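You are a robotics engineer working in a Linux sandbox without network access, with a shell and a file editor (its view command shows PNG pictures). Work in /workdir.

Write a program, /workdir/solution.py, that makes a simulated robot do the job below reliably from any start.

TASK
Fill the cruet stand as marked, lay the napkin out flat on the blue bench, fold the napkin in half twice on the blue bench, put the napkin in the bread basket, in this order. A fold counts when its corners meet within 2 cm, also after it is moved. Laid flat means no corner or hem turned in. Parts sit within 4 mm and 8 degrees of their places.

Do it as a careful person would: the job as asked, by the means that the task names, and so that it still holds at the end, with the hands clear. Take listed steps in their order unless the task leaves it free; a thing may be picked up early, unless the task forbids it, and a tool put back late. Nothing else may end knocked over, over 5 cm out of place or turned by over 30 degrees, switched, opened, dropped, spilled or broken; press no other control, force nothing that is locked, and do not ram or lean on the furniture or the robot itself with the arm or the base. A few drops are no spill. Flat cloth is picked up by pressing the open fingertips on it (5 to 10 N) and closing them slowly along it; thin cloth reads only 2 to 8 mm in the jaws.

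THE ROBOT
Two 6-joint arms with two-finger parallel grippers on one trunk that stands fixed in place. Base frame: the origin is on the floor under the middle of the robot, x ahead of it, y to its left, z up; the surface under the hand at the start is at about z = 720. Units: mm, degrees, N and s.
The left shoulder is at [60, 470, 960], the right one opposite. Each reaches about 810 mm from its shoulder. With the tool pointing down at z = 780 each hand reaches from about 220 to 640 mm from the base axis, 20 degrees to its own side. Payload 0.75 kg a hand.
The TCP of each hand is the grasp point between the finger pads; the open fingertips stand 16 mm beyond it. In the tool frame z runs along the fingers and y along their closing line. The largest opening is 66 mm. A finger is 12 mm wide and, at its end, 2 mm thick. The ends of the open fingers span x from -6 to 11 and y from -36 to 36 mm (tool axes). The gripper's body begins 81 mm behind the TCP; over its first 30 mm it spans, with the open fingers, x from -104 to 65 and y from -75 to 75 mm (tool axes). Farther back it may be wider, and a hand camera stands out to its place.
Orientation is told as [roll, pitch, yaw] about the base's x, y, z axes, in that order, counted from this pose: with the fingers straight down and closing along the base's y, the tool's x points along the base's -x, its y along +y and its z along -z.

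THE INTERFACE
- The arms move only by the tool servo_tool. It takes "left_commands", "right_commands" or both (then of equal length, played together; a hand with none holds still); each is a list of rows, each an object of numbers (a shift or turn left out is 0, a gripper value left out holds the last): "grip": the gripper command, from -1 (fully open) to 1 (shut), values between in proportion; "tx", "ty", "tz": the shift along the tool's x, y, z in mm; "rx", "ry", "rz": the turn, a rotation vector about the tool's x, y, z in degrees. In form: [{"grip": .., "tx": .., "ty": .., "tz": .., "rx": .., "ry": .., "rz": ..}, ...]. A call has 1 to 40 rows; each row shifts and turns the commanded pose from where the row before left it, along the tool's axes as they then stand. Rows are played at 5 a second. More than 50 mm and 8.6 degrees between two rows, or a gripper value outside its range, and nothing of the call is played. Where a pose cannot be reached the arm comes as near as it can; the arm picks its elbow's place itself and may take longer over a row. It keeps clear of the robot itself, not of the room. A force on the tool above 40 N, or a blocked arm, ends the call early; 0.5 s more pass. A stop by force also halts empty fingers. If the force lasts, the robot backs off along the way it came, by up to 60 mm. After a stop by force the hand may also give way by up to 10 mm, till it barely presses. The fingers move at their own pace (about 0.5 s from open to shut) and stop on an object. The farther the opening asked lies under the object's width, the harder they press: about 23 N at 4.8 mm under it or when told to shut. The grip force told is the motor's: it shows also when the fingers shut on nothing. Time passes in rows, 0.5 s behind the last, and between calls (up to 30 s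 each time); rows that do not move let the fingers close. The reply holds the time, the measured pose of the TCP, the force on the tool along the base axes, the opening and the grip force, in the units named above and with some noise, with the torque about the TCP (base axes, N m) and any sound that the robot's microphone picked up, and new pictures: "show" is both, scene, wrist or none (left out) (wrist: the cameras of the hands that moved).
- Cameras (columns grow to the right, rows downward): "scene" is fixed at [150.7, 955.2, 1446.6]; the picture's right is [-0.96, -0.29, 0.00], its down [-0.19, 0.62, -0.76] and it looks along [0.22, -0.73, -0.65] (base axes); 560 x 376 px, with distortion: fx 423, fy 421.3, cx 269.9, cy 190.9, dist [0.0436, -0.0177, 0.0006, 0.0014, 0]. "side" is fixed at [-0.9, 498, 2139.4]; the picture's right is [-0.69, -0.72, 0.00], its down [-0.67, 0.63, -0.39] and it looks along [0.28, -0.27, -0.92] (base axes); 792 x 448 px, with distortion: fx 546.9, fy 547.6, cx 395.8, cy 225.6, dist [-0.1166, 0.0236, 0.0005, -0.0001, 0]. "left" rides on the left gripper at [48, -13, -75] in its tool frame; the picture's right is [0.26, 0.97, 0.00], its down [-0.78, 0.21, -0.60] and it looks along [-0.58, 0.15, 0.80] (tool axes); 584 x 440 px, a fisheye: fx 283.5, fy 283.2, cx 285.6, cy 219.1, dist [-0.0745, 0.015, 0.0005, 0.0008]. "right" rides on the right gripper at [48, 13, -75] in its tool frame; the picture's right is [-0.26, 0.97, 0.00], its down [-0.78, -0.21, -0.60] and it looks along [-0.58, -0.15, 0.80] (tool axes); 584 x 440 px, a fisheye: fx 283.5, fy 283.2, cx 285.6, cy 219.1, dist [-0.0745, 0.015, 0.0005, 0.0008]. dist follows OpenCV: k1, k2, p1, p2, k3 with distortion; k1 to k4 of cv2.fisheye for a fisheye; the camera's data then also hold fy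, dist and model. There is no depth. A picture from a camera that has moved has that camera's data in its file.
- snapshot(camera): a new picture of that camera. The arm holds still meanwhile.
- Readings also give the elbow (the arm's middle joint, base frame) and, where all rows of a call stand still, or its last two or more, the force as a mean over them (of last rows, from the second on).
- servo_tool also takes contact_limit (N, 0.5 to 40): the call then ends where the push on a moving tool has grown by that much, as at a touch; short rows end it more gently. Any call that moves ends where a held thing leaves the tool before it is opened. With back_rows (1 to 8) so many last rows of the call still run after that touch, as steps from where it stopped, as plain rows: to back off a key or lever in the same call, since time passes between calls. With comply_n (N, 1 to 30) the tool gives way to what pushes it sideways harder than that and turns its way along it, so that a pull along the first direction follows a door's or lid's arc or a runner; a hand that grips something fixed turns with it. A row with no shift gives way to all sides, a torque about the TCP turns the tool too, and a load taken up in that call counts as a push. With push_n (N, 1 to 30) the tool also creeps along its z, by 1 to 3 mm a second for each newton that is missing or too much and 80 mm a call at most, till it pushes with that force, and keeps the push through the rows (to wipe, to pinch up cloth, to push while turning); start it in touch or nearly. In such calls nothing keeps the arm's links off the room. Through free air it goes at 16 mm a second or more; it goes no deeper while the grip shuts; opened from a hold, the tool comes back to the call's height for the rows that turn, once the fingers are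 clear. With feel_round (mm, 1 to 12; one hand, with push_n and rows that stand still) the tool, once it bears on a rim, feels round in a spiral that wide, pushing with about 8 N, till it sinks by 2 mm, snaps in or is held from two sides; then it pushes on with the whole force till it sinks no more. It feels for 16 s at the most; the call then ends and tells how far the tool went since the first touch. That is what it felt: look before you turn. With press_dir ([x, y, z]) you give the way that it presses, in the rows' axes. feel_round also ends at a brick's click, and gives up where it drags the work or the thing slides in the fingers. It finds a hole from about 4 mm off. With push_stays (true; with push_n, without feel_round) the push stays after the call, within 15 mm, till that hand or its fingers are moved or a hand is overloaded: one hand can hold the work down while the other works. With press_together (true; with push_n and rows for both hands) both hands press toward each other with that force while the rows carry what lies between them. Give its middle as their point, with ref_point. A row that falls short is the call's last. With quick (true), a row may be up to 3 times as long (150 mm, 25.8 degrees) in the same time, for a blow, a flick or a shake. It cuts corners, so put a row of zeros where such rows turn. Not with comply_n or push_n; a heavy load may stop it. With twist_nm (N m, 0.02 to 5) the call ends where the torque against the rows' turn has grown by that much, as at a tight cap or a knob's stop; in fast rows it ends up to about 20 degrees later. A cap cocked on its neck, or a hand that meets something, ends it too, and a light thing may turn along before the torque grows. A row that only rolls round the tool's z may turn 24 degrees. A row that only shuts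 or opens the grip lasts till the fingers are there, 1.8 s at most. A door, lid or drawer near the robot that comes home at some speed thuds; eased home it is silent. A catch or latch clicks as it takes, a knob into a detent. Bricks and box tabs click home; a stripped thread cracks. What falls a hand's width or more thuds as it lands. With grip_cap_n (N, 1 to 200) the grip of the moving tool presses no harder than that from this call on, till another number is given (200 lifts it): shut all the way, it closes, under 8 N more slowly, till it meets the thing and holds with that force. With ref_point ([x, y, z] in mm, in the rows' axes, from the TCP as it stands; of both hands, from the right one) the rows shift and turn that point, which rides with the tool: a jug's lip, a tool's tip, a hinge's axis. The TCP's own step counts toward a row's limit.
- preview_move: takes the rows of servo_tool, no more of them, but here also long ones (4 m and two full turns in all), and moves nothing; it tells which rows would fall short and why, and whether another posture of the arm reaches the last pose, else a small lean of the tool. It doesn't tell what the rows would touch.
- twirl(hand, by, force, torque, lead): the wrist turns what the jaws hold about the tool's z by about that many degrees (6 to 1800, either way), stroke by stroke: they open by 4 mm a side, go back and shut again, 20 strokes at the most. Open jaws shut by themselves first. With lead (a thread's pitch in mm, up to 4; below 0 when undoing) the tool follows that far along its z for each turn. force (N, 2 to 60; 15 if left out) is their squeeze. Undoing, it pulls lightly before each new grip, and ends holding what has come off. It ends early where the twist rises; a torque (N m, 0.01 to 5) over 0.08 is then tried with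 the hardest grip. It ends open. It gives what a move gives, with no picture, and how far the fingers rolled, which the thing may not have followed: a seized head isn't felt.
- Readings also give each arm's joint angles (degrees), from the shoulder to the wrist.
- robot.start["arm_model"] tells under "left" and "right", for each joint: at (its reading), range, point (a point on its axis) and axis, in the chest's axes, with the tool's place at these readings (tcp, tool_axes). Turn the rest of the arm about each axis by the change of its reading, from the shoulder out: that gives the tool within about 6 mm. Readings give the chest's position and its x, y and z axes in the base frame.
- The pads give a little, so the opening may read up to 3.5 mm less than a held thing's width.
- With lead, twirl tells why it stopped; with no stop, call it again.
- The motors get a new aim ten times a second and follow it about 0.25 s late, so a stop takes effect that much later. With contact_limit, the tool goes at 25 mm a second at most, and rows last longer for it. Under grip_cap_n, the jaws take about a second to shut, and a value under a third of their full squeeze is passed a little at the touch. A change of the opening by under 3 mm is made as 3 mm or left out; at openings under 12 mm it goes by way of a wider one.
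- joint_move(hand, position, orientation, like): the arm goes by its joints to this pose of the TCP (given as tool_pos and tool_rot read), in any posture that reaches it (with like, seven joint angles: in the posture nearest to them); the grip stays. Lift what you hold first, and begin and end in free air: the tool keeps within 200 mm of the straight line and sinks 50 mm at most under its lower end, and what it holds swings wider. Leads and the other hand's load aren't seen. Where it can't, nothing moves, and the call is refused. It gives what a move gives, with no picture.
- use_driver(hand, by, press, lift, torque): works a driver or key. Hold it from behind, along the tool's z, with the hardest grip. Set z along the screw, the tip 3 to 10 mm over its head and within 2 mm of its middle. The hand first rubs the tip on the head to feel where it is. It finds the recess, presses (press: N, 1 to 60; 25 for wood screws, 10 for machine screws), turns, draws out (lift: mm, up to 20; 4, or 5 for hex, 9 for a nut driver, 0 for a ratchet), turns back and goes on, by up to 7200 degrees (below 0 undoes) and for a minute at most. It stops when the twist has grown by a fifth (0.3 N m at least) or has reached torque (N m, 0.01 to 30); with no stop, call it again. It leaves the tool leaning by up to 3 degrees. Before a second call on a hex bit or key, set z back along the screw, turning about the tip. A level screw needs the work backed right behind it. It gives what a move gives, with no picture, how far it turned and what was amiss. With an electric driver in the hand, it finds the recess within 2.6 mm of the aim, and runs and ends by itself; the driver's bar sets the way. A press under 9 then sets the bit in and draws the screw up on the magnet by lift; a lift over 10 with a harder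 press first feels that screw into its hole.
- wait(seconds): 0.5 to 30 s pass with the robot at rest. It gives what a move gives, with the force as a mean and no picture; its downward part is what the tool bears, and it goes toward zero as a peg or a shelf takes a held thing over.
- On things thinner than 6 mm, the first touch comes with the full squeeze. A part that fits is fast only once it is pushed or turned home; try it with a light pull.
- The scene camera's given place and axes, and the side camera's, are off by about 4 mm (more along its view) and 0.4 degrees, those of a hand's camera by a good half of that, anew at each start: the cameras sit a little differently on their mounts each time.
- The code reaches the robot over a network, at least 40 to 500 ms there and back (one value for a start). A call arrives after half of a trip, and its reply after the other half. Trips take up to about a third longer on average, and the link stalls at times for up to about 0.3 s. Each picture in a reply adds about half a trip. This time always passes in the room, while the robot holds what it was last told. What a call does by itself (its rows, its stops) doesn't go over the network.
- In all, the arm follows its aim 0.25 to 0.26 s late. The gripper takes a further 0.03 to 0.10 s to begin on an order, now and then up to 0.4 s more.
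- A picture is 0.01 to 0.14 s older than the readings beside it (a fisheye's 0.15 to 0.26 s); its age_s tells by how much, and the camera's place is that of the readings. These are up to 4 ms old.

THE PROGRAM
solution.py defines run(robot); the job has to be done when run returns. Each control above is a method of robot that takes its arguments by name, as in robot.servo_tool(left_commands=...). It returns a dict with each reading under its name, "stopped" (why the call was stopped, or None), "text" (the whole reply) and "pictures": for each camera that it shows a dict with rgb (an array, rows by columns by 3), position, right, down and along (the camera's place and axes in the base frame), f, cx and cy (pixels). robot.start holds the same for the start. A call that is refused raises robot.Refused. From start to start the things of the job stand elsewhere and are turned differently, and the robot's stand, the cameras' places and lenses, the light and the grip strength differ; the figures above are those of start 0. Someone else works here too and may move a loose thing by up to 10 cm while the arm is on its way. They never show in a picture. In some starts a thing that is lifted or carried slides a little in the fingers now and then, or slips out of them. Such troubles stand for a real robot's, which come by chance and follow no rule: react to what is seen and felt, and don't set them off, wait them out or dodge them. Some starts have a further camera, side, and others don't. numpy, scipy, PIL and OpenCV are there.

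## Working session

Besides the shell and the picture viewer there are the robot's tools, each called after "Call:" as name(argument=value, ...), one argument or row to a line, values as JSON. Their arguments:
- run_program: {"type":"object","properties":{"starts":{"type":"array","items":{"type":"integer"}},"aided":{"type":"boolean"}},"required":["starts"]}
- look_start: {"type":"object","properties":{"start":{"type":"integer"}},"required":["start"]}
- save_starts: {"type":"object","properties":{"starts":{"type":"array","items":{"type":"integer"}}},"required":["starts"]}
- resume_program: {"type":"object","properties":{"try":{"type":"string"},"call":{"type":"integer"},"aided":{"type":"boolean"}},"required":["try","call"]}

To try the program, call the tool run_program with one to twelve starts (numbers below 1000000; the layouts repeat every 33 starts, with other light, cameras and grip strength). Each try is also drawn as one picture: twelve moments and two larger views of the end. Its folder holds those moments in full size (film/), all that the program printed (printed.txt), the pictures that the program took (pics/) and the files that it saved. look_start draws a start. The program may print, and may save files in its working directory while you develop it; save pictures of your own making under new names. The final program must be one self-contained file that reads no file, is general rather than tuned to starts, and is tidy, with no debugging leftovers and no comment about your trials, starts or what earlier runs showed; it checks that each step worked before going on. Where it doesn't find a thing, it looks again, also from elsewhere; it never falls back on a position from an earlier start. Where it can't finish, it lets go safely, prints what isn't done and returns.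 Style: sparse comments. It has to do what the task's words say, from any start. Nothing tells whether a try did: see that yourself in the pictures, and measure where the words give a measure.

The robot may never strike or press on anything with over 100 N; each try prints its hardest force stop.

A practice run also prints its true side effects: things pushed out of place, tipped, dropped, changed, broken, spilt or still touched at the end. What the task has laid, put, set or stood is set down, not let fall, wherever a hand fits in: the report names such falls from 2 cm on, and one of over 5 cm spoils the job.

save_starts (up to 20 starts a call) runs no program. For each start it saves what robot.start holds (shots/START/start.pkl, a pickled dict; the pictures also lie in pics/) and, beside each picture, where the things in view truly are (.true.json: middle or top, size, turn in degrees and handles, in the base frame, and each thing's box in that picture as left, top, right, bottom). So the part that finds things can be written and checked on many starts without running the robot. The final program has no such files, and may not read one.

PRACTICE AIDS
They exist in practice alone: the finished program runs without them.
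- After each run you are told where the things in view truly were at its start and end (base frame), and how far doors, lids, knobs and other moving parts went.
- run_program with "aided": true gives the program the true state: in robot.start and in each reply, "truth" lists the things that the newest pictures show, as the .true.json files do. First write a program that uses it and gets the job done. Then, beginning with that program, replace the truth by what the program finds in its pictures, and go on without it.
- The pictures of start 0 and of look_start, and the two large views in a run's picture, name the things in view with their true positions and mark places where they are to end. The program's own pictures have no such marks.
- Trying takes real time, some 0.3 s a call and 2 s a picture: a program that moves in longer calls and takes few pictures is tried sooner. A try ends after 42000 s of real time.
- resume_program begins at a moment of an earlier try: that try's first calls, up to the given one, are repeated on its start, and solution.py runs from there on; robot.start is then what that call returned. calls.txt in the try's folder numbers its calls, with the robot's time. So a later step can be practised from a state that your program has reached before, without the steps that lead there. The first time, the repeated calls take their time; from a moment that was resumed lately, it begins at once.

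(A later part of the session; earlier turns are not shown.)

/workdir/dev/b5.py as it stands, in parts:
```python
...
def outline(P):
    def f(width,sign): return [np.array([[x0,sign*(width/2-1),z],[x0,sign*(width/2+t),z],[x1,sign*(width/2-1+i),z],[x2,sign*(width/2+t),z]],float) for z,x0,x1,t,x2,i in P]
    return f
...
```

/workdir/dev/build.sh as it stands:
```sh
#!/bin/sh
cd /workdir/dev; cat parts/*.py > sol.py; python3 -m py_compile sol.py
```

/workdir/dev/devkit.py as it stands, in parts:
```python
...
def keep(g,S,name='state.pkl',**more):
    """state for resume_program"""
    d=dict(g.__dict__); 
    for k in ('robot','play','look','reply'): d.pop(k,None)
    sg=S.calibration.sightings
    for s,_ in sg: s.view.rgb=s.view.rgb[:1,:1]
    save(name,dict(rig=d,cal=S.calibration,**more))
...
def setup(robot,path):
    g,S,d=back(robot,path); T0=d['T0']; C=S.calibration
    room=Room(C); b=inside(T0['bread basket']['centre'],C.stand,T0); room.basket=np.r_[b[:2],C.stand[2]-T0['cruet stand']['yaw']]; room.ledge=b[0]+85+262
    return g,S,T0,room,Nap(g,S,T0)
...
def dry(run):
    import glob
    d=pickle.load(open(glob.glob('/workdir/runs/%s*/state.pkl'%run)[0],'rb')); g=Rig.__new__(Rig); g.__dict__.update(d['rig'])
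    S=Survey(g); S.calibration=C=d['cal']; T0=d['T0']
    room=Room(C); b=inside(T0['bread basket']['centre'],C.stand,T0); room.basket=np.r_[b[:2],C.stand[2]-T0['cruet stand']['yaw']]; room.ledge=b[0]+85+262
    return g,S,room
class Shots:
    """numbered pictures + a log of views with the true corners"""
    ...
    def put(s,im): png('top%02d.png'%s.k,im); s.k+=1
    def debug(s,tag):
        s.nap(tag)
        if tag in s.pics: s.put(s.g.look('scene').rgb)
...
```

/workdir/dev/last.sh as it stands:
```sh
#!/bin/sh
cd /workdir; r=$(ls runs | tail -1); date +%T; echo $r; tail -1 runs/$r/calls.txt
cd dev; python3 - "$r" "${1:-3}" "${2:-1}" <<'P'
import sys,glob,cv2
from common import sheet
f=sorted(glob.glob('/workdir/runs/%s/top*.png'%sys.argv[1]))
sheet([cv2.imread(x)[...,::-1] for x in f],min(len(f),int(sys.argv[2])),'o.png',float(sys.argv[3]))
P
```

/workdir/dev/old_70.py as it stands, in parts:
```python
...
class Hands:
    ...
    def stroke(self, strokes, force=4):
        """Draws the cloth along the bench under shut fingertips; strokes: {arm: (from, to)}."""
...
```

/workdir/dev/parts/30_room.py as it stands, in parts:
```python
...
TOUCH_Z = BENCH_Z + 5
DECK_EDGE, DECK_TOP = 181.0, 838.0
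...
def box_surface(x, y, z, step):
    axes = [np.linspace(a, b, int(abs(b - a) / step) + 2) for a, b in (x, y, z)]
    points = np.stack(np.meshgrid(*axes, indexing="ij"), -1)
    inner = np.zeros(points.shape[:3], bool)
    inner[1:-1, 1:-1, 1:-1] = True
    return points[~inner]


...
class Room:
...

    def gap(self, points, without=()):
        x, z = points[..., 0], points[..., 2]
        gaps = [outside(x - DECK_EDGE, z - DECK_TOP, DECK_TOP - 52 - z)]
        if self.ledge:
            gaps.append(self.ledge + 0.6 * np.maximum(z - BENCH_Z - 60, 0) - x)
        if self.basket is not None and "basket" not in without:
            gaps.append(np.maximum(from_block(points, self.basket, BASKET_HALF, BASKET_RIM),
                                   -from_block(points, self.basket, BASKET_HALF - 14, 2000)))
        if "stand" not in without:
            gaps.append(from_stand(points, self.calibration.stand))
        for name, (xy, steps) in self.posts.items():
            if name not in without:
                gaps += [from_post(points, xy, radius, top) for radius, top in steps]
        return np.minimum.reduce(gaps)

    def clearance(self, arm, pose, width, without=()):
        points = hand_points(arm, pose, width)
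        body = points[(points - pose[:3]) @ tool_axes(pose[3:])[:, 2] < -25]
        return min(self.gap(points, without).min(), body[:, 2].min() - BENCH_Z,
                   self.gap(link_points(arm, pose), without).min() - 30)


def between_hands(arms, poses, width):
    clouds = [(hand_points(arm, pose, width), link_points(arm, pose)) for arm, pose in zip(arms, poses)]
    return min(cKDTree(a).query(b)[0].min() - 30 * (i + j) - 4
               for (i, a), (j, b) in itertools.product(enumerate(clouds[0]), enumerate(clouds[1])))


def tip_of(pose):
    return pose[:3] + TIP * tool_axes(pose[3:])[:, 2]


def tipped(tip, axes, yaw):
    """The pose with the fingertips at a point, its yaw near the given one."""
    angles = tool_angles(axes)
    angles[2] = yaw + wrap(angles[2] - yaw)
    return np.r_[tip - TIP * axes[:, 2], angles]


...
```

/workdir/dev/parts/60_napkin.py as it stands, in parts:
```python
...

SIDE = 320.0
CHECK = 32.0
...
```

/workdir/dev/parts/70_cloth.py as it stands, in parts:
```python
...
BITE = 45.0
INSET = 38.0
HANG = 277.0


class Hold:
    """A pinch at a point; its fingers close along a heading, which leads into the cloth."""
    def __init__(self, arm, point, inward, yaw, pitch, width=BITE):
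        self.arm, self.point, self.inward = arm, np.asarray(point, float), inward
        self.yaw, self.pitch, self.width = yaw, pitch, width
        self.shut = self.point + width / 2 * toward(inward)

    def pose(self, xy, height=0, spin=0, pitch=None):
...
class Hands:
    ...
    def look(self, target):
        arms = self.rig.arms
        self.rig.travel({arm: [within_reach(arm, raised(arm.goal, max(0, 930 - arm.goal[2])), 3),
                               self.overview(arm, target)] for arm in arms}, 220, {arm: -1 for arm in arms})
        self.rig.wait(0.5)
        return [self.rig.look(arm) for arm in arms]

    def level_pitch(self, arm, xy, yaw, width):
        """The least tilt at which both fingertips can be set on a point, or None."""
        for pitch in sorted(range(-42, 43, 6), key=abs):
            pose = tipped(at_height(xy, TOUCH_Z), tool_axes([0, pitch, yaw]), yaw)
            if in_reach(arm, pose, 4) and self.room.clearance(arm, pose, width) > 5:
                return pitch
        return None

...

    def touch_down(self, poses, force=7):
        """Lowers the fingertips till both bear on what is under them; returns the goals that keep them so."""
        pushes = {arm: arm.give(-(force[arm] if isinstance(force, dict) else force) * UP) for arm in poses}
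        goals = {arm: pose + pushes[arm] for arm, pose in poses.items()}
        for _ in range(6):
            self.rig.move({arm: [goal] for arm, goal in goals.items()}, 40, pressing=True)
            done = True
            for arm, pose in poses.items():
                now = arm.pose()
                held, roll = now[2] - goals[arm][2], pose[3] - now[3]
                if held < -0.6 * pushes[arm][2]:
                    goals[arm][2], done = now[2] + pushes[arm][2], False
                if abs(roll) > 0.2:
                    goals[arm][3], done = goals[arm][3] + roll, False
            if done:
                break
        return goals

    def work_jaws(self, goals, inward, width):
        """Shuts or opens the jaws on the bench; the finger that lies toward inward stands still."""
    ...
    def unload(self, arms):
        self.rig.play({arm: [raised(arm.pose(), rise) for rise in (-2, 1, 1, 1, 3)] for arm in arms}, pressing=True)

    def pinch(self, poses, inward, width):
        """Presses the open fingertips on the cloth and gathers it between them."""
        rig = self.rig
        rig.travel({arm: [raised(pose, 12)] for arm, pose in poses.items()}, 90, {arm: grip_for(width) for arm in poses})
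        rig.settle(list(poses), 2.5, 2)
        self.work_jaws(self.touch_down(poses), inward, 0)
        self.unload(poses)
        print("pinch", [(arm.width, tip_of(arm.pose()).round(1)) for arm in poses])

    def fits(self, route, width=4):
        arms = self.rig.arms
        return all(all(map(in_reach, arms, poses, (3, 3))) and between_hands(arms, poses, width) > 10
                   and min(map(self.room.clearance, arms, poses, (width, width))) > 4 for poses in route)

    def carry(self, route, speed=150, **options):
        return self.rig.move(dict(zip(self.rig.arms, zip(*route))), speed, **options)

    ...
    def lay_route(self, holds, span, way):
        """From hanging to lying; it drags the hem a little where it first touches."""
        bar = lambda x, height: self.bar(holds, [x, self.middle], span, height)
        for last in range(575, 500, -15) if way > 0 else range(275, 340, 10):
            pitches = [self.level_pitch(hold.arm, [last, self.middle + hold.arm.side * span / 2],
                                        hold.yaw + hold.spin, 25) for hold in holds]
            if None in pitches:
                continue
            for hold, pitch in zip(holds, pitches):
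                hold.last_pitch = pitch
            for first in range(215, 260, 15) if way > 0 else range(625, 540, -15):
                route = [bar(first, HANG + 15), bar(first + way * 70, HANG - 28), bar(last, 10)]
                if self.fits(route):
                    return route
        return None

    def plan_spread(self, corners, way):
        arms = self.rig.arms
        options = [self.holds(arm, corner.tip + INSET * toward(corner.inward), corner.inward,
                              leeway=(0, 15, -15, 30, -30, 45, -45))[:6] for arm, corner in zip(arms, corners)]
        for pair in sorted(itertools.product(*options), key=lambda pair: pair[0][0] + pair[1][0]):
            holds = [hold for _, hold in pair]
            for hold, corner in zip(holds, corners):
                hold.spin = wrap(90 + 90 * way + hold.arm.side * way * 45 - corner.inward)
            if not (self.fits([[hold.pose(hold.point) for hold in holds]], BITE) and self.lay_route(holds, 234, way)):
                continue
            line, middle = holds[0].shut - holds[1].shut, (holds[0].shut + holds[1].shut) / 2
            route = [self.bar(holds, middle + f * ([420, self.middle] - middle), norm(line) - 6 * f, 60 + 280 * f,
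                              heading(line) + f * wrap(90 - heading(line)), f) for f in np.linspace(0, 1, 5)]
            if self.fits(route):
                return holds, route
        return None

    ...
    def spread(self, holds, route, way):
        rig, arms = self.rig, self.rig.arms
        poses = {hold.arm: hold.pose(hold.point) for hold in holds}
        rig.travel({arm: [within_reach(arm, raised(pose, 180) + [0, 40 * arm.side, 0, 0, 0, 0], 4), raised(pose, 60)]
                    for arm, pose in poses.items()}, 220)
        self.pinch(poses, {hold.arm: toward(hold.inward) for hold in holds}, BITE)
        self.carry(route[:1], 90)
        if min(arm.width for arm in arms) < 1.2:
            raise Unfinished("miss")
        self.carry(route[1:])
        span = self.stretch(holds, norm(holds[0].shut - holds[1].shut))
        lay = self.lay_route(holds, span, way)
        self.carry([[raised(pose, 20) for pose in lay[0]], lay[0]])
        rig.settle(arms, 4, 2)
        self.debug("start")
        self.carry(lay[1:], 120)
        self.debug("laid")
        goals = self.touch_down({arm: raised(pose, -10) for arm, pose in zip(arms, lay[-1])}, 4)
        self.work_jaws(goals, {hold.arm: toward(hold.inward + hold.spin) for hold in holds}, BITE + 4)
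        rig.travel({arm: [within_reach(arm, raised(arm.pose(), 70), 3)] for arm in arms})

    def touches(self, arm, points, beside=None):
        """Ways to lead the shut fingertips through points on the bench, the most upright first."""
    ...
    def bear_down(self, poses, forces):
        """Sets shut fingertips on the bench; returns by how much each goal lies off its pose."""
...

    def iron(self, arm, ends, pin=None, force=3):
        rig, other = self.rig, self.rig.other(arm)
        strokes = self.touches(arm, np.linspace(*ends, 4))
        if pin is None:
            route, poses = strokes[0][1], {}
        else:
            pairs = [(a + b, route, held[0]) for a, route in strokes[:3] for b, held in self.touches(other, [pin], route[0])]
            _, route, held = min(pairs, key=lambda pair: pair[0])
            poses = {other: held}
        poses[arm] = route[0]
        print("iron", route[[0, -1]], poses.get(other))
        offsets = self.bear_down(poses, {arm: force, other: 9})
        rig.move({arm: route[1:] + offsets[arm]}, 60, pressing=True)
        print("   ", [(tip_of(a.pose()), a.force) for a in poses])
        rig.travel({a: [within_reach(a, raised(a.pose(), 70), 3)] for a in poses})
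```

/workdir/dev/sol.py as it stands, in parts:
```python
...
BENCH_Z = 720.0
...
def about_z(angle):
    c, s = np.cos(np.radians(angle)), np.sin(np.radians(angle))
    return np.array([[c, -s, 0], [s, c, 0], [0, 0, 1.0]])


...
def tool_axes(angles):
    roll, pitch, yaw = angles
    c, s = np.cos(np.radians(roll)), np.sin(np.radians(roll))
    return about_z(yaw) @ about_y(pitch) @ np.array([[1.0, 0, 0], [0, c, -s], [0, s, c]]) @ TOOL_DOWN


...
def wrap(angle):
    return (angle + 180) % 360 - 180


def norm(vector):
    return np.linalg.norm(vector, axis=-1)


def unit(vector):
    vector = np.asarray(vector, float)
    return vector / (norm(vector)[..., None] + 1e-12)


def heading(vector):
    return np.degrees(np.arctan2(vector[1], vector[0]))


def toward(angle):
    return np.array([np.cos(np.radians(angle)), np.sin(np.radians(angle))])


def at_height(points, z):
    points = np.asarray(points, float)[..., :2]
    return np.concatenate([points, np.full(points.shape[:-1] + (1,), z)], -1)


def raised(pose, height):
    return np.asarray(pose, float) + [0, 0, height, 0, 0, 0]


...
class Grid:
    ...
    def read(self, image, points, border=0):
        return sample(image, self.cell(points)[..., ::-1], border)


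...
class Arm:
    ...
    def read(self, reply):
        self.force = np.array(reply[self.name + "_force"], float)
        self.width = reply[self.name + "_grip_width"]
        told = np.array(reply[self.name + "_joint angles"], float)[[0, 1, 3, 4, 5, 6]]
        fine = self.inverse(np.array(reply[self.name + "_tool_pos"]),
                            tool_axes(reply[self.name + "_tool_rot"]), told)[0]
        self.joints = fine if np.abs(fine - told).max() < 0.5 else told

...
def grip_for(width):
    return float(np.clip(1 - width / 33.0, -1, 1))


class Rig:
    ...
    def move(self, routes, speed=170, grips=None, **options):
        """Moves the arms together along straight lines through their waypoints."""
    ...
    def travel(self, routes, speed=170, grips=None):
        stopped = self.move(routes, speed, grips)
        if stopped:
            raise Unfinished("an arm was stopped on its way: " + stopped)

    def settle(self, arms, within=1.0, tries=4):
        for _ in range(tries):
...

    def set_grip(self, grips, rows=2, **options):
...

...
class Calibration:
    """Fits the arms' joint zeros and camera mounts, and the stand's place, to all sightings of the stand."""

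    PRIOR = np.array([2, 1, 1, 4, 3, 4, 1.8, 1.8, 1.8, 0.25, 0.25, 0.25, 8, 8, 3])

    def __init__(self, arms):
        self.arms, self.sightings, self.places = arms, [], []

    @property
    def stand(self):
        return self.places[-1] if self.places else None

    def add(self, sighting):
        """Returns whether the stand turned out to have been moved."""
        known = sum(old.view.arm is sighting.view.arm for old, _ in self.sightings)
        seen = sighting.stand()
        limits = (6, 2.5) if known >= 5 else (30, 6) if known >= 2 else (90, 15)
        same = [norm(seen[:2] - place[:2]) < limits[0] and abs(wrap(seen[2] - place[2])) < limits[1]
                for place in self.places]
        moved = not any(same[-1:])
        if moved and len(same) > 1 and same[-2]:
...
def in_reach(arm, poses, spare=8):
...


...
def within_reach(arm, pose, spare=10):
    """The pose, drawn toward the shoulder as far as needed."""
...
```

View /workdir/dev/o.png

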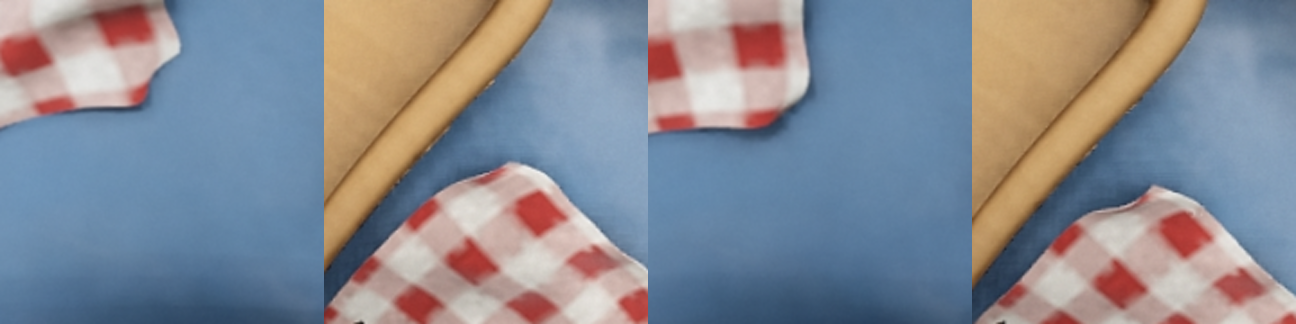

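```bash
cd /workdir; cd dev; python3 - <<'E'
p='parts/70_cloth.py'; s=open(p).read()
a=s.index("    def level_pitch("); b=s.index("    def touch_down(")
s=s[:a]+'''    def level_pitches(self, arm, xy, yaw, width):
        """The tilts at which both fingertips can be set on a point, the least first."""
        for pitch in sorted(range(-42, 43, 6), key=abs):
            pose = tipped(at_height(xy, TOUCH_Z), tool_axes([0, pitch, yaw]), yaw)
            if in_reach(arm, pose, 4) and self.room.clearance(arm, pose, width) > 5:
                yield pitch

    def holds(self, arm, point, inward, width=BITE, leeway=(0,), tilts=1):
        """Possible pinches at a point, with their costs, the cheapest first."""
        radial, found = heading(point - arm.shoulder[:2]), []
        for off, flip in itertools.product(leeway, (0, 180)):
            yaw = radial + wrap(inward + off - 90 + flip - radial)
            for pitch in itertools.islice(self.level_pitches(arm, point, yaw, width), tilts):
                cost = abs(off) + 0.7 * abs(pitch) + 0.1 * abs(yaw - radial)
                found.append((cost, Hold(arm, point, inward + off, yaw, pitch, width)))
        return sorted(found, key=lambda entry: entry[0])

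    def pairs(self, options):
        """Pinches for both hands that leave each other room."""
        for pair in sorted(itertools.product(*options), key=lambda pair: pair[0][0] + pair[1][0]):
            holds = [hold for _, hold in pair]
            if between_hands(self.rig.arms, [hold.pose(hold.point) for hold in holds], holds[0].width) > 14:
                yield holds

'''+s[b:]
s=s.replace("""pitches = [self.level_pitch(hold.arm, [last, self.middle + hold.arm.side * span / 2],
                                        hold.yaw + hold.spin, 25) for hold in holds]""","""pitches = [next(self.level_pitches(hold.arm, [last, self.middle + hold.arm.side * span / 2],
                                               hold.yaw + hold.spin, 25), None) for hold in holds]""")
s=s.replace("""        for pair in sorted(itertools.product(*options), key=lambda pair: pair[0][0] + pair[1][0]):
            holds = [hold for _, hold in pair]
            for hold, corner""","""        for holds in self.pairs(options):
            for hold, corner""")
s=s.replace("if not (self.fits([[hold.pose(hold.point) for hold in holds]], BITE) and self.lay_route(holds, 234, way)):","if not self.lay_route(holds, 250, way):")
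s=s.replace("        self.yaw, self.pitch, self.width = yaw, pitch, width\n","        self.yaw, self.pitch, self.width = yaw, pitch, width\n        self.spin, self.last_pitch = 0, pitch\n")
s=s.replace("""        poses = {hold.arm: hold.pose(hold.point) for hold in holds}
        rig.travel({arm: [within_reach(arm, raised(pose, 180) + [0, 40 * arm.side, 0, 0, 0, 0], 4), raised(pose, 60)]
                    for arm, pose in poses.items()}, 220)
        self.pinch(poses, {hold.arm: toward(hold.inward) for hold in holds}, BITE)
""","""        self.pinch({hold.arm: hold.pose(hold.point) for hold in holds},
                   {hold.arm: toward(hold.inward) for hold in holds}, BITE)
""")
s=s.replace("""        rig.travel({arm: [raised(pose, 12)] for arm, pose in poses.items()}, 90, {arm: grip_for(width) for arm in poses})
        rig.settle(list(poses), 2.5, 2)
        self.work_jaws(self.touch_down(poses), inward, 0)
""","""        rig.travel({arm: [within_reach(arm, raised(pose, 180) + [0, 40 * arm.side, 0, 0, 0, 0], 4), raised(pose, 60)]
                    for arm, pose in poses.items()}, 220, {arm: grip_for(width) for arm in poses})
        rig.travel({arm: [raised(pose, 12)] for arm, pose in poses.items()}, 90)
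        rig.settle(list(poses), 1.5, 3)
        goals = self.touch_down(poses)
        print("touch", [(tip_of(arm.pose()) - tip_of(pose)).round(1) for arm, pose in poses.items()])
        self.work_jaws(goals, inward, 0)
""")
s+='''
    def free(self, middle, across, length, depth, margin=3):
        """Whether a rectangle of bench is clear; its length runs along across."""
        local = box_surface((-length / 2, length / 2), (-depth / 2, depth / 2), (0, 0), 20)
        points = local @ about_z(across).T + at_height(middle, BENCH_Z + 10)
        return self.room.gap(points).min() > margin and points[:, 0].min() > self.room.front

    def fold_route(self, holds, end, across, ahead, drag):
        """Lifts a ridge till both halves hang, and lays them down behind it."""
        line, middle = holds[0].point - holds[1].point, (holds[0].point + holds[1].point) / 2
        span, hang = norm(line), SIDE / 2 - holds[0].width / 2
        start = end - (hang + drag) * ahead
        if not self.free((start + end) / 2 + 10 * ahead, across, span + 2 * HEM, hang + drag + 20):
            return None
        for hold in holds:
            hold.spin = across - heading(line)
        bar = lambda at, height, share=1: self.bar(holds, at, span, height, across - (1 - share) * holds[0].spin, share)
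        route = [bar(middle, 50, 0), bar(middle, hang + 45, 0)]
        route += [bar(middle + f * (start - middle), hang + 45, f) for f in (0.25, 0.5, 0.75, 1)]
        route += [bar(start, hang + 8), bar(start + (drag + 15) * ahead, hang - 30), bar(end - 10 * ahead, 20), bar(end, 8)]
        route += [bar(end + 25 * ahead, 11), bar(end + 25 * ahead, 70)]
        return route if self.fits(route[::-1][:2], 22) and self.fits(route[::-1][2:]) else None

    def plan_fold(self, points, width, places):
        line = heading(points[0] - points[1])
        options = [self.holds(arm, point, line + 90, width, tilts=9) for arm, point in zip(self.rig.arms, points)]
        pairs, kinds = [], set()
        for holds in self.pairs(options):
            kind = tuple(round(hold.yaw) for hold in holds)
            if kind not in kinds:
                kinds.add(kind)
                pairs.append(holds)
        for place, holds in itertools.product(places, pairs):
            route = self.fold_route(holds, *place)
            if route:
                print("fold", place, [(round(h.yaw), h.pitch) for h in holds])
                return holds, route
        return None

    def fold(self, holds, route):
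        rig, arms = self.rig, self.rig.arms
        self.pinch({hold.arm: hold.pose(hold.point) for hold in holds}, {arm: np.zeros(2) for arm in arms}, holds[0].width)
        self.carry(route[:2], 80)
        print([arm.width for arm in arms])
        self.carry(route[2:7], 120)
        rig.settle(arms, 3, 2)
        self.debug("start")
        self.carry(route[7:10], 90)
        self.debug("laid")
        rig.set_grip({arm: grip_for(22) for arm in arms}, 2)
        self.carry(route[10:], 80)

    def first_places(self):
        places = [(abs(side) + 0.5 * abs(x - 400) + 3 * tilt + 2 * (60 - drag) + 0.3 * abs(self.middle + side), x, side, tilt, far, drag)
                  for x in range(370, 461, 15) for side in range(-60, 91, 15) for tilt in (5, 15, 25, 35) for far in (1, -1)
                  for drag in (60, 40, 25)]
        for _, x, side, tilt, far, drag in sorted(places):
            across = 90 - far * (90 - tilt)
            ahead = toward(90 + far * tilt)
            yield np.array([x, self.middle + side]) + 60 * ahead, across, ahead, drag

    def second_places(self):
        for drag, x, y in itertools.product((60, 40), (290, 305), (0, -20, 20, -40, 40, -60, 60)):
            yield np.array([x, np.clip(0, self.middle - 45, self.middle + 45) + y]), 90, toward(180), drag
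'''
s=s.replace("HANG = 277.0\n","HANG = 285.0\nHEM = 17.0\n")
open(p,'w').write(s)
p='parts/60_napkin.py'; s=open(p).read(); s=s.replace("SIDE = 320.0","SIDE = 326.0"); open(p,'w').write(s)
p='parts/30_room.py'; s=open(p).read(); s=s.replace("    def gap(self, points","""    @property
    def front(self):
        return max(self.ledge - 530, DECK_EDGE)

    def gap(self, points"""); open(p,'w').write(s)
E
./build.sh; cat > e1.py <<'E'
from devkit import *
import time,glob
g,S,room=dry('050'); H=Hands(g,S,room); H.middle=83; L,R=g.arms
t=time.time(); holds,route=H.plan_fold(np.array([(455,228),(459,-59.)]),45,H.first_places()); print(time.time()-t)
end=np.mean([tip_of(p) for p in route[9]],0)[:2]; d=unit(tip_of(route[10][0])[:2]-tip_of(route[9][0])[:2]); print(end,d)
t=time.time(); H.plan_fold(np.array([end+(20-17)*d,end+(20-163+17)*d]),66,H.second_places()); print(time.time()-t)
E
python3 e1.py
```

```text
fold (array([424.8, 142.8]), 5, array([-0.1,  1. ]), 60) [(91, 0), (91, 0)]
1.8130393028259277
[424.8 142.8] [-0.1  1. ]
fold (array([290,  38]), 90, array([-1.,  0.]), 60) [(95, 0), (95, -18)]
0.32065439224243164
```

```bash
cd /workdir; cat > solution.py <<'E'
import sys; sys.path.insert(0,'/workdir/dev')
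from devkit import *
def gaps(oc): return {(i,j):int(norm(oc[i]-oc[j])) for i in range(4) for j in range(i) if norm(oc[i]-oc[j])<80}
def run(robot):
    g,S,T0,room,nap=setup(robot,'050_start0'); L,R=g.arms; H=Hands(g,S,room); H.middle=83; shot=Shots(g,H,room,nap); shot.pics=('start',)
    H.fold(*H.plan_fold(np.array([(457,228),(459,-59.)]),45,H.first_places())); N,oc=shot(); print(gaps(oc)); keep(g,S,'s1.pkl',T0=T0)
    c,(w,h),a=cv2.minAreaRect(N.outline.astype(np.float32)); a=a if w<h else a+90; d=toward(a)*np.sign(toward(a)[1]); print(c,w,h,a)
    H.fold(*H.plan_fold(np.array([c+(min(w,h)/2-17)*d,c-(min(w,h)/2-17)*d]),66,H.second_places())); N,oc=shot(); print(gaps(oc)); keep(g,S,T0=T0)
E
```

```text
(no output)
```

Call:
resume_program(
  try="050_start0",
  call=368,
  aided=true,
)

```text
start 0: the program ran to its end; ended at 577 s after 46 calls; force stops 0; side effects: none; picture: runs/051_start0/film.png
truly, at the start (base frame, mm): cruet stand middle [320.0, 361.0, 798.0], turned -67.0 degrees; oil flask middle [430.0, 620.0, 783.0], turned -153.0 degrees; vinegar flask middle [584.0, 507.0, 783.0], turned 114.0 degrees; salt shaker middle [603.0, 321.0, 752.0], turned -137.0 degrees; pepper shaker middle [499.0, 333.0, 752.0], turned 139.0 degrees; toothpick pot middle [489.0, 464.0, 753.0], turned 77.0 degrees; napkin middle [479.0, 103.0, 743.0], its own corners [[418.0, 142.0, 724.0], [473.0, 30.0, 730.0], [584.0, 75.0, 725.0], [467.0, 248.0, 722.0]], 25% lying open; blue bench top [440.0, 110.0, 720.0], turned -90.0 degrees; bread basket top [355.0, -210.0, 726.0], turned -90.0 degrees; bread basket middle [355.0, -210.0, 735.0], turned -90.0 degrees
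truly, at the end (base frame, mm): cruet stand middle [320.0, 361.0, 798.0], turned -67.0 degrees; oil flask middle [430.0, 620.0, 783.0], turned -153.0 degrees; vinegar flask middle [584.0, 507.0, 783.0], turned 114.0 degrees; salt shaker middle [603.0, 321.0, 752.0], turned -137.0 degrees; pepper shaker middle [499.0, 333.0, 752.0], turned 139.0 degrees; toothpick pot middle [489.0, 464.0, 753.0], turned 77.0 degrees; napkin middle [351.0, 48.0, 728.0], its own corners [[427.0, -49.0, 721.0], [423.0, -17.0, 723.0], [451.0, 15.0, 721.0], [408.0, -20.0, 723.0]], 27% lying open; blue bench top [440.0, 110.0, 720.0], turned -90.0 degrees; bread basket top [355.0, -211.0, 726.0], turned -90.0 degrees; bread basket middle [355.0, -211.0, 735.0], turned -90.0 degrees
fold (array([424.8, 142.8]), 5, array([-0.1,  1. ]), 60) [(90, 0), (90, 0)]
touch [array([ 1.3, -0.3,  2.4]), array([1.8, 1.7, 1. ])]
pinch [(2.1, array([458.5, 226.8, 728.7])), (2.1, array([458.6, -60.3, 728.4]))]
[2.1, 2.1]
start [[270, -71, 721], [297, -65, 726], [614, -32, 741], [583, -50, 721]] 0.12 881.0 
laid [[266, -12, 722], [286, 10, 728], [610, 40, 721], [579, 5, 721]] 0.47 752.0 
free [[266, -9, 721], [288, 13, 727], [611, 48, 721], [582, 16, 721]] 0.5 750.0 
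{(1, 0): 31, (3, 2): 42}
(440.4574279785156, 80.12167358398438) 344.413818359375 169.60983276367188 92.7119836807251
fold (array([290,  38]), 90, array([-1.,  0.]), 60) [(93, 0), (93, -12)]
touch [array([-0.2,  0.1,  2.4]), array([0.8, 3.2, 2.7])]
pinch [(2.9, array([439. , 147.3, 727.3])), (2.9, array([441.9,  13.4, 728.4]))]
[2.9, 2.9]
start [[473, -50, 723], [461, -26, 734], [478, 4, 721], [484, -36, 752]] 0.09 891.0 
OFF right 568.4 [290.  -33.1 748.7   0.  -12.   90. ] [ 6.4  2.9  5.3 -0.5 -0.6 -0. ] 22
laid [[422, -46, 721], [419, -15, 723], [441, 18, 721], [407, -15, 724]] 0.24 759.0 
OFF left 571.0 [265.  105.8 811.    0.    0.   90. ] [ 18.3   1.9 -66.1   0.1  -0.2   0.5] 25
OFF right 571.0 [265.  -33.1 810.7   0.  -12.   90. ] [ 11.8   0.4 -60.    0.    0.    0.1] 28
OFF left 576.2 [ 291.4  206.6 1093.6    0.   -10.2  -48.7] [  1.   -2.1 -10.4  -0.1   1.1  -0.2] 38
free [[424, -51, 721], [421, -19, 723], [449, 12, 721], [405, -22, 723]] 0.27 753.0 
{(1, 0): 32, (2, 0): 68, (2, 1): 42, (3, 0): 34, (3, 1): 15, (3, 2): 55}
```

```bash
cd /workdir; dev/last.sh 2 0.9; sed -n 404,412p runs/051_start0/calls.txt
```

```text
20:07:02
051_start0
414 577.4 s snapshot
404 564.9 s snapshot
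405 565.0 s snapshot
406 568.4 s servo_tool
407 568.4 s snapshot
408 570.2 s servo_tool
409 571.0 s servo_tool
410 576.2 s servo_tool
411 577.2 s wait
412 577.2 s snapshot
```

View /workdir/dev/o.png

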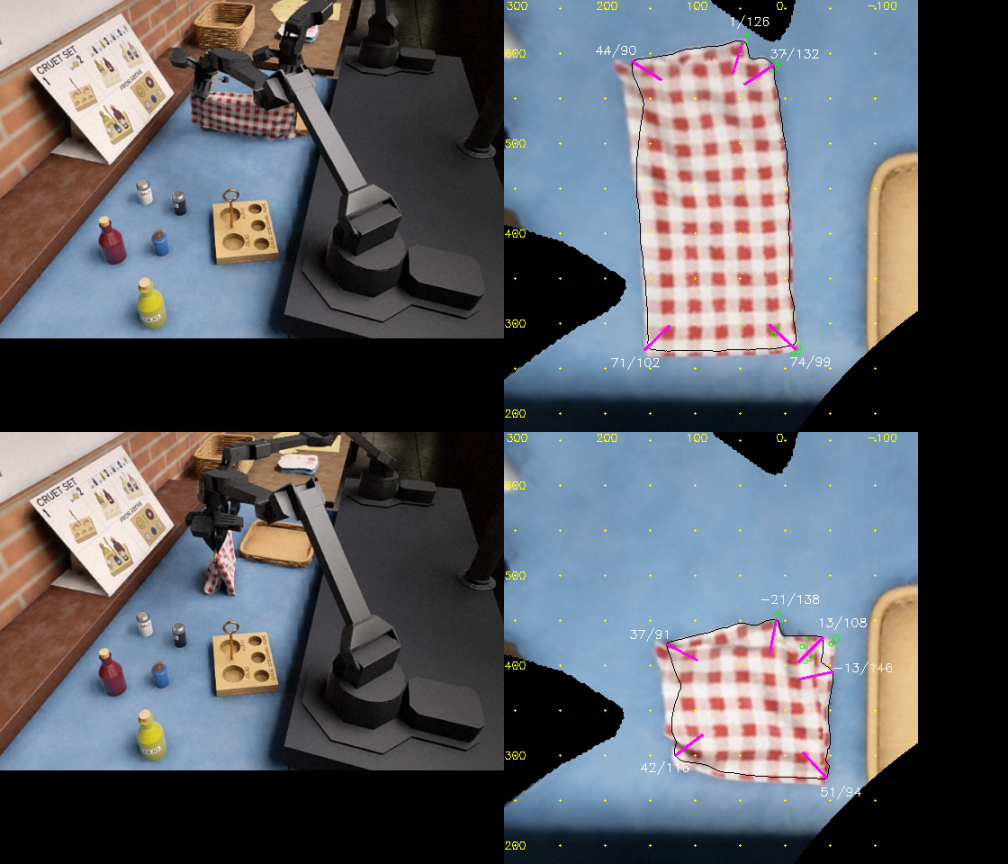

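```bash
cd /workdir; cd dev; python3 - <<'E'
p='parts/70_cloth.py'; s=open(p).read()
a=s.index("    def iron("); b=s.index("    def free(")
s=s[:a]+'''    def stroke(self, tracks, force=4):
        """Draws the cloth along the bench under shut fingertips, through each hand's points."""
        rig = self.rig
        routes = {arm: self.touches(arm, points)[0][1] for arm, points in tracks.items()}
        offsets = self.bear_down({arm: route[0] for arm, route in routes.items()}, force)
        starts = {arm: tip_of(arm.pose()) - tip_of(route[0]) for arm, route in routes.items()}
        rig.move({arm: route[1:] + offsets[arm] for arm, route in routes.items()}, 50, pressing=True)
        for _ in range(2):
            lags = {arm: (tip_of(route[-1]) + starts[arm] - tip_of(arm.pose()))[:2] for arm, route in routes.items()}
            print("lags", list(lags.values()))
            if max(map(norm, lags.values())) > 2:
                rig.move({arm: [arm.goal + np.r_[np.clip(lags[arm], -5, 5), 0, 0, 0, 0]] for arm in routes}, 50, pressing=True)
        self.unload(routes)
        rig.travel({arm: [within_reach(arm, raised(arm.pose(), 70), 3)] for arm in routes})

'''+s[b:]
s=s.replace("        self.carry(route[10:], 80)\n","        rig.travel(dict(zip(arms, zip(*route[10:]))), 80)\n")
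s=s.replace("bar(start, hang + 8), bar(start + (drag + 15) * ahead, hang - 30)","bar(start, hang + 18), bar(start + (drag + 20) * ahead, hang - 25)")
open(p,'w').write(s)
E
./build.sh; cat >> devkit.py <<'E'
def gaps(oc): return {(i,j):(oc[i]-oc[j]).round().astype(int).tolist() for i in range(4) for j in range(i) if norm(oc[i]-oc[j])<80}
def shear(oc):
    a=(oc[0]-oc[1]+oc[3]-oc[2])[:2]; b=(oc[2]-oc[1]+oc[3]-oc[0])[:2]; return round(90-np.degrees(np.arccos(unit(a)@unit(b))),1),round(norm(a)/2),round(norm(b)/2)
E
cat > ../solution.py <<'E'
import sys; sys.path.insert(0,'/workdir/dev')
from devkit import *
def run(robot):
    g,S,T0,room,nap=setup(robot,'050_start0'); L,R=g.arms; H=Hands(g,S,room); H.middle=83; shot=Shots(g,H,room,nap)
    d=toward(43); a,b=np.array([622,238.])-45*d,np.array([297,-72.])+45*d
    H.stroke({L:[a,a+10*d],R:[b,b-10*d]},5); N,oc=shot(); print(shear(oc)); keep(g,S,'s1.pkl',T0=T0)
    l,r=(oc[2]+oc[3])[:2]/2,(oc[0]+oc[1])[:2]/2; u=unit(l-r)
    def dbg(tag):
        nap(tag)
        if tag=='start':
            for a in g.arms: shot.put(g.look(a).rgb)
    H.debug=dbg
    H.fold(*H.plan_fold(np.array([l-12*u,r+12*u]),66,H.first_places())); N,oc=shot(); print(gaps(oc)); keep(g,S,T0=T0)
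E
```

```text
(no output)
```

Call:
resume_program(
  try="050_start0",
  call=368,
  aided=true,
)

```text
start 0: the program ran to its end; ended at 546 s after 36 calls; force stops 0; side effects: none; picture: runs/052_start0/film.png
truly, at the start (base frame, mm): cruet stand middle [320.0, 361.0, 798.0], turned -67.0 degrees; oil flask middle [430.0, 620.0, 783.0], turned -153.0 degrees; vinegar flask middle [584.0, 507.0, 783.0], turned 114.0 degrees; salt shaker middle [603.0, 321.0, 752.0], turned -137.0 degrees; pepper shaker middle [499.0, 333.0, 752.0], turned 139.0 degrees; toothpick pot middle [489.0, 464.0, 753.0], turned 77.0 degrees; napkin middle [479.0, 103.0, 743.0], its own corners [[418.0, 142.0, 724.0], [473.0, 30.0, 730.0], [584.0, 75.0, 725.0], [467.0, 248.0, 722.0]], 25% lying open; blue bench top [440.0, 110.0, 720.0], turned -90.0 degrees; bread basket top [355.0, -210.0, 726.0], turned -90.0 degrees; bread basket middle [355.0, -210.0, 735.0], turned -90.0 degrees
truly, at the end (base frame, mm): cruet stand middle [320.0, 361.0, 798.0], turned -67.0 degrees; oil flask middle [430.0, 620.0, 783.0], turned -153.0 degrees; vinegar flask middle [584.0, 507.0, 783.0], turned 114.0 degrees; salt shaker middle [603.0, 321.0, 752.0], turned -137.0 degrees; pepper shaker middle [499.0, 333.0, 752.0], turned 139.0 degrees; toothpick pot middle [489.0, 464.0, 753.0], turned 77.0 degrees; napkin middle [425.0, 91.0, 723.0], its own corners [[266.0, 0.0, 725.0], [271.0, 26.0, 728.0], [595.0, 26.0, 721.0], [583.0, 25.0, 721.0]], 48% lying open; blue bench top [440.0, 110.0, 720.0], turned -90.0 degrees; bread basket top [355.0, -211.0, 726.0], turned -90.0 degrees; bread basket middle [355.0, -211.0, 735.0], turned -90.0 degrees
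lags [array([3.1, 5.2]), array([-2.3, -1.9])]
lags [array([-0.9,  0. ]), array([ 0.6, -0. ])]
free [[616, -89, 722], [292, -67, 725], [300, 256, 725], [627, 229, 721]] 0.97 733.0 
(np.float64(-2.5), 326, 321)
fold (array([424.8, 142.8]), 5, array([-0.1,  1. ]), 60) [(-92, 0), (88, 0)]
touch [array([ 0. , -0.2,  2.1]), array([0.9, 0.8, 0.8])]
pinch [(2.5, array([463.7, 232. , 727.6])), (1.9, array([453.8, -64.9, 726.6]))]
[2.5, 1.9]
start [[272, -55, 727], [283, -49, 737], [602, -8, 734], [589, -16, 741]] 0.12 894.0 
laid [[265, -1, 724], [269, 25, 728], [593, 20, 721], [581, 19, 721]] 0.45 752.0 
free [[264, 1, 725], [270, 27, 728], [593, 20, 721], [581, 19, 721]] 0.48 742.0 
{(1, 0): [6, 26, 3], (3, 2): [-12, -1, 0]}
```

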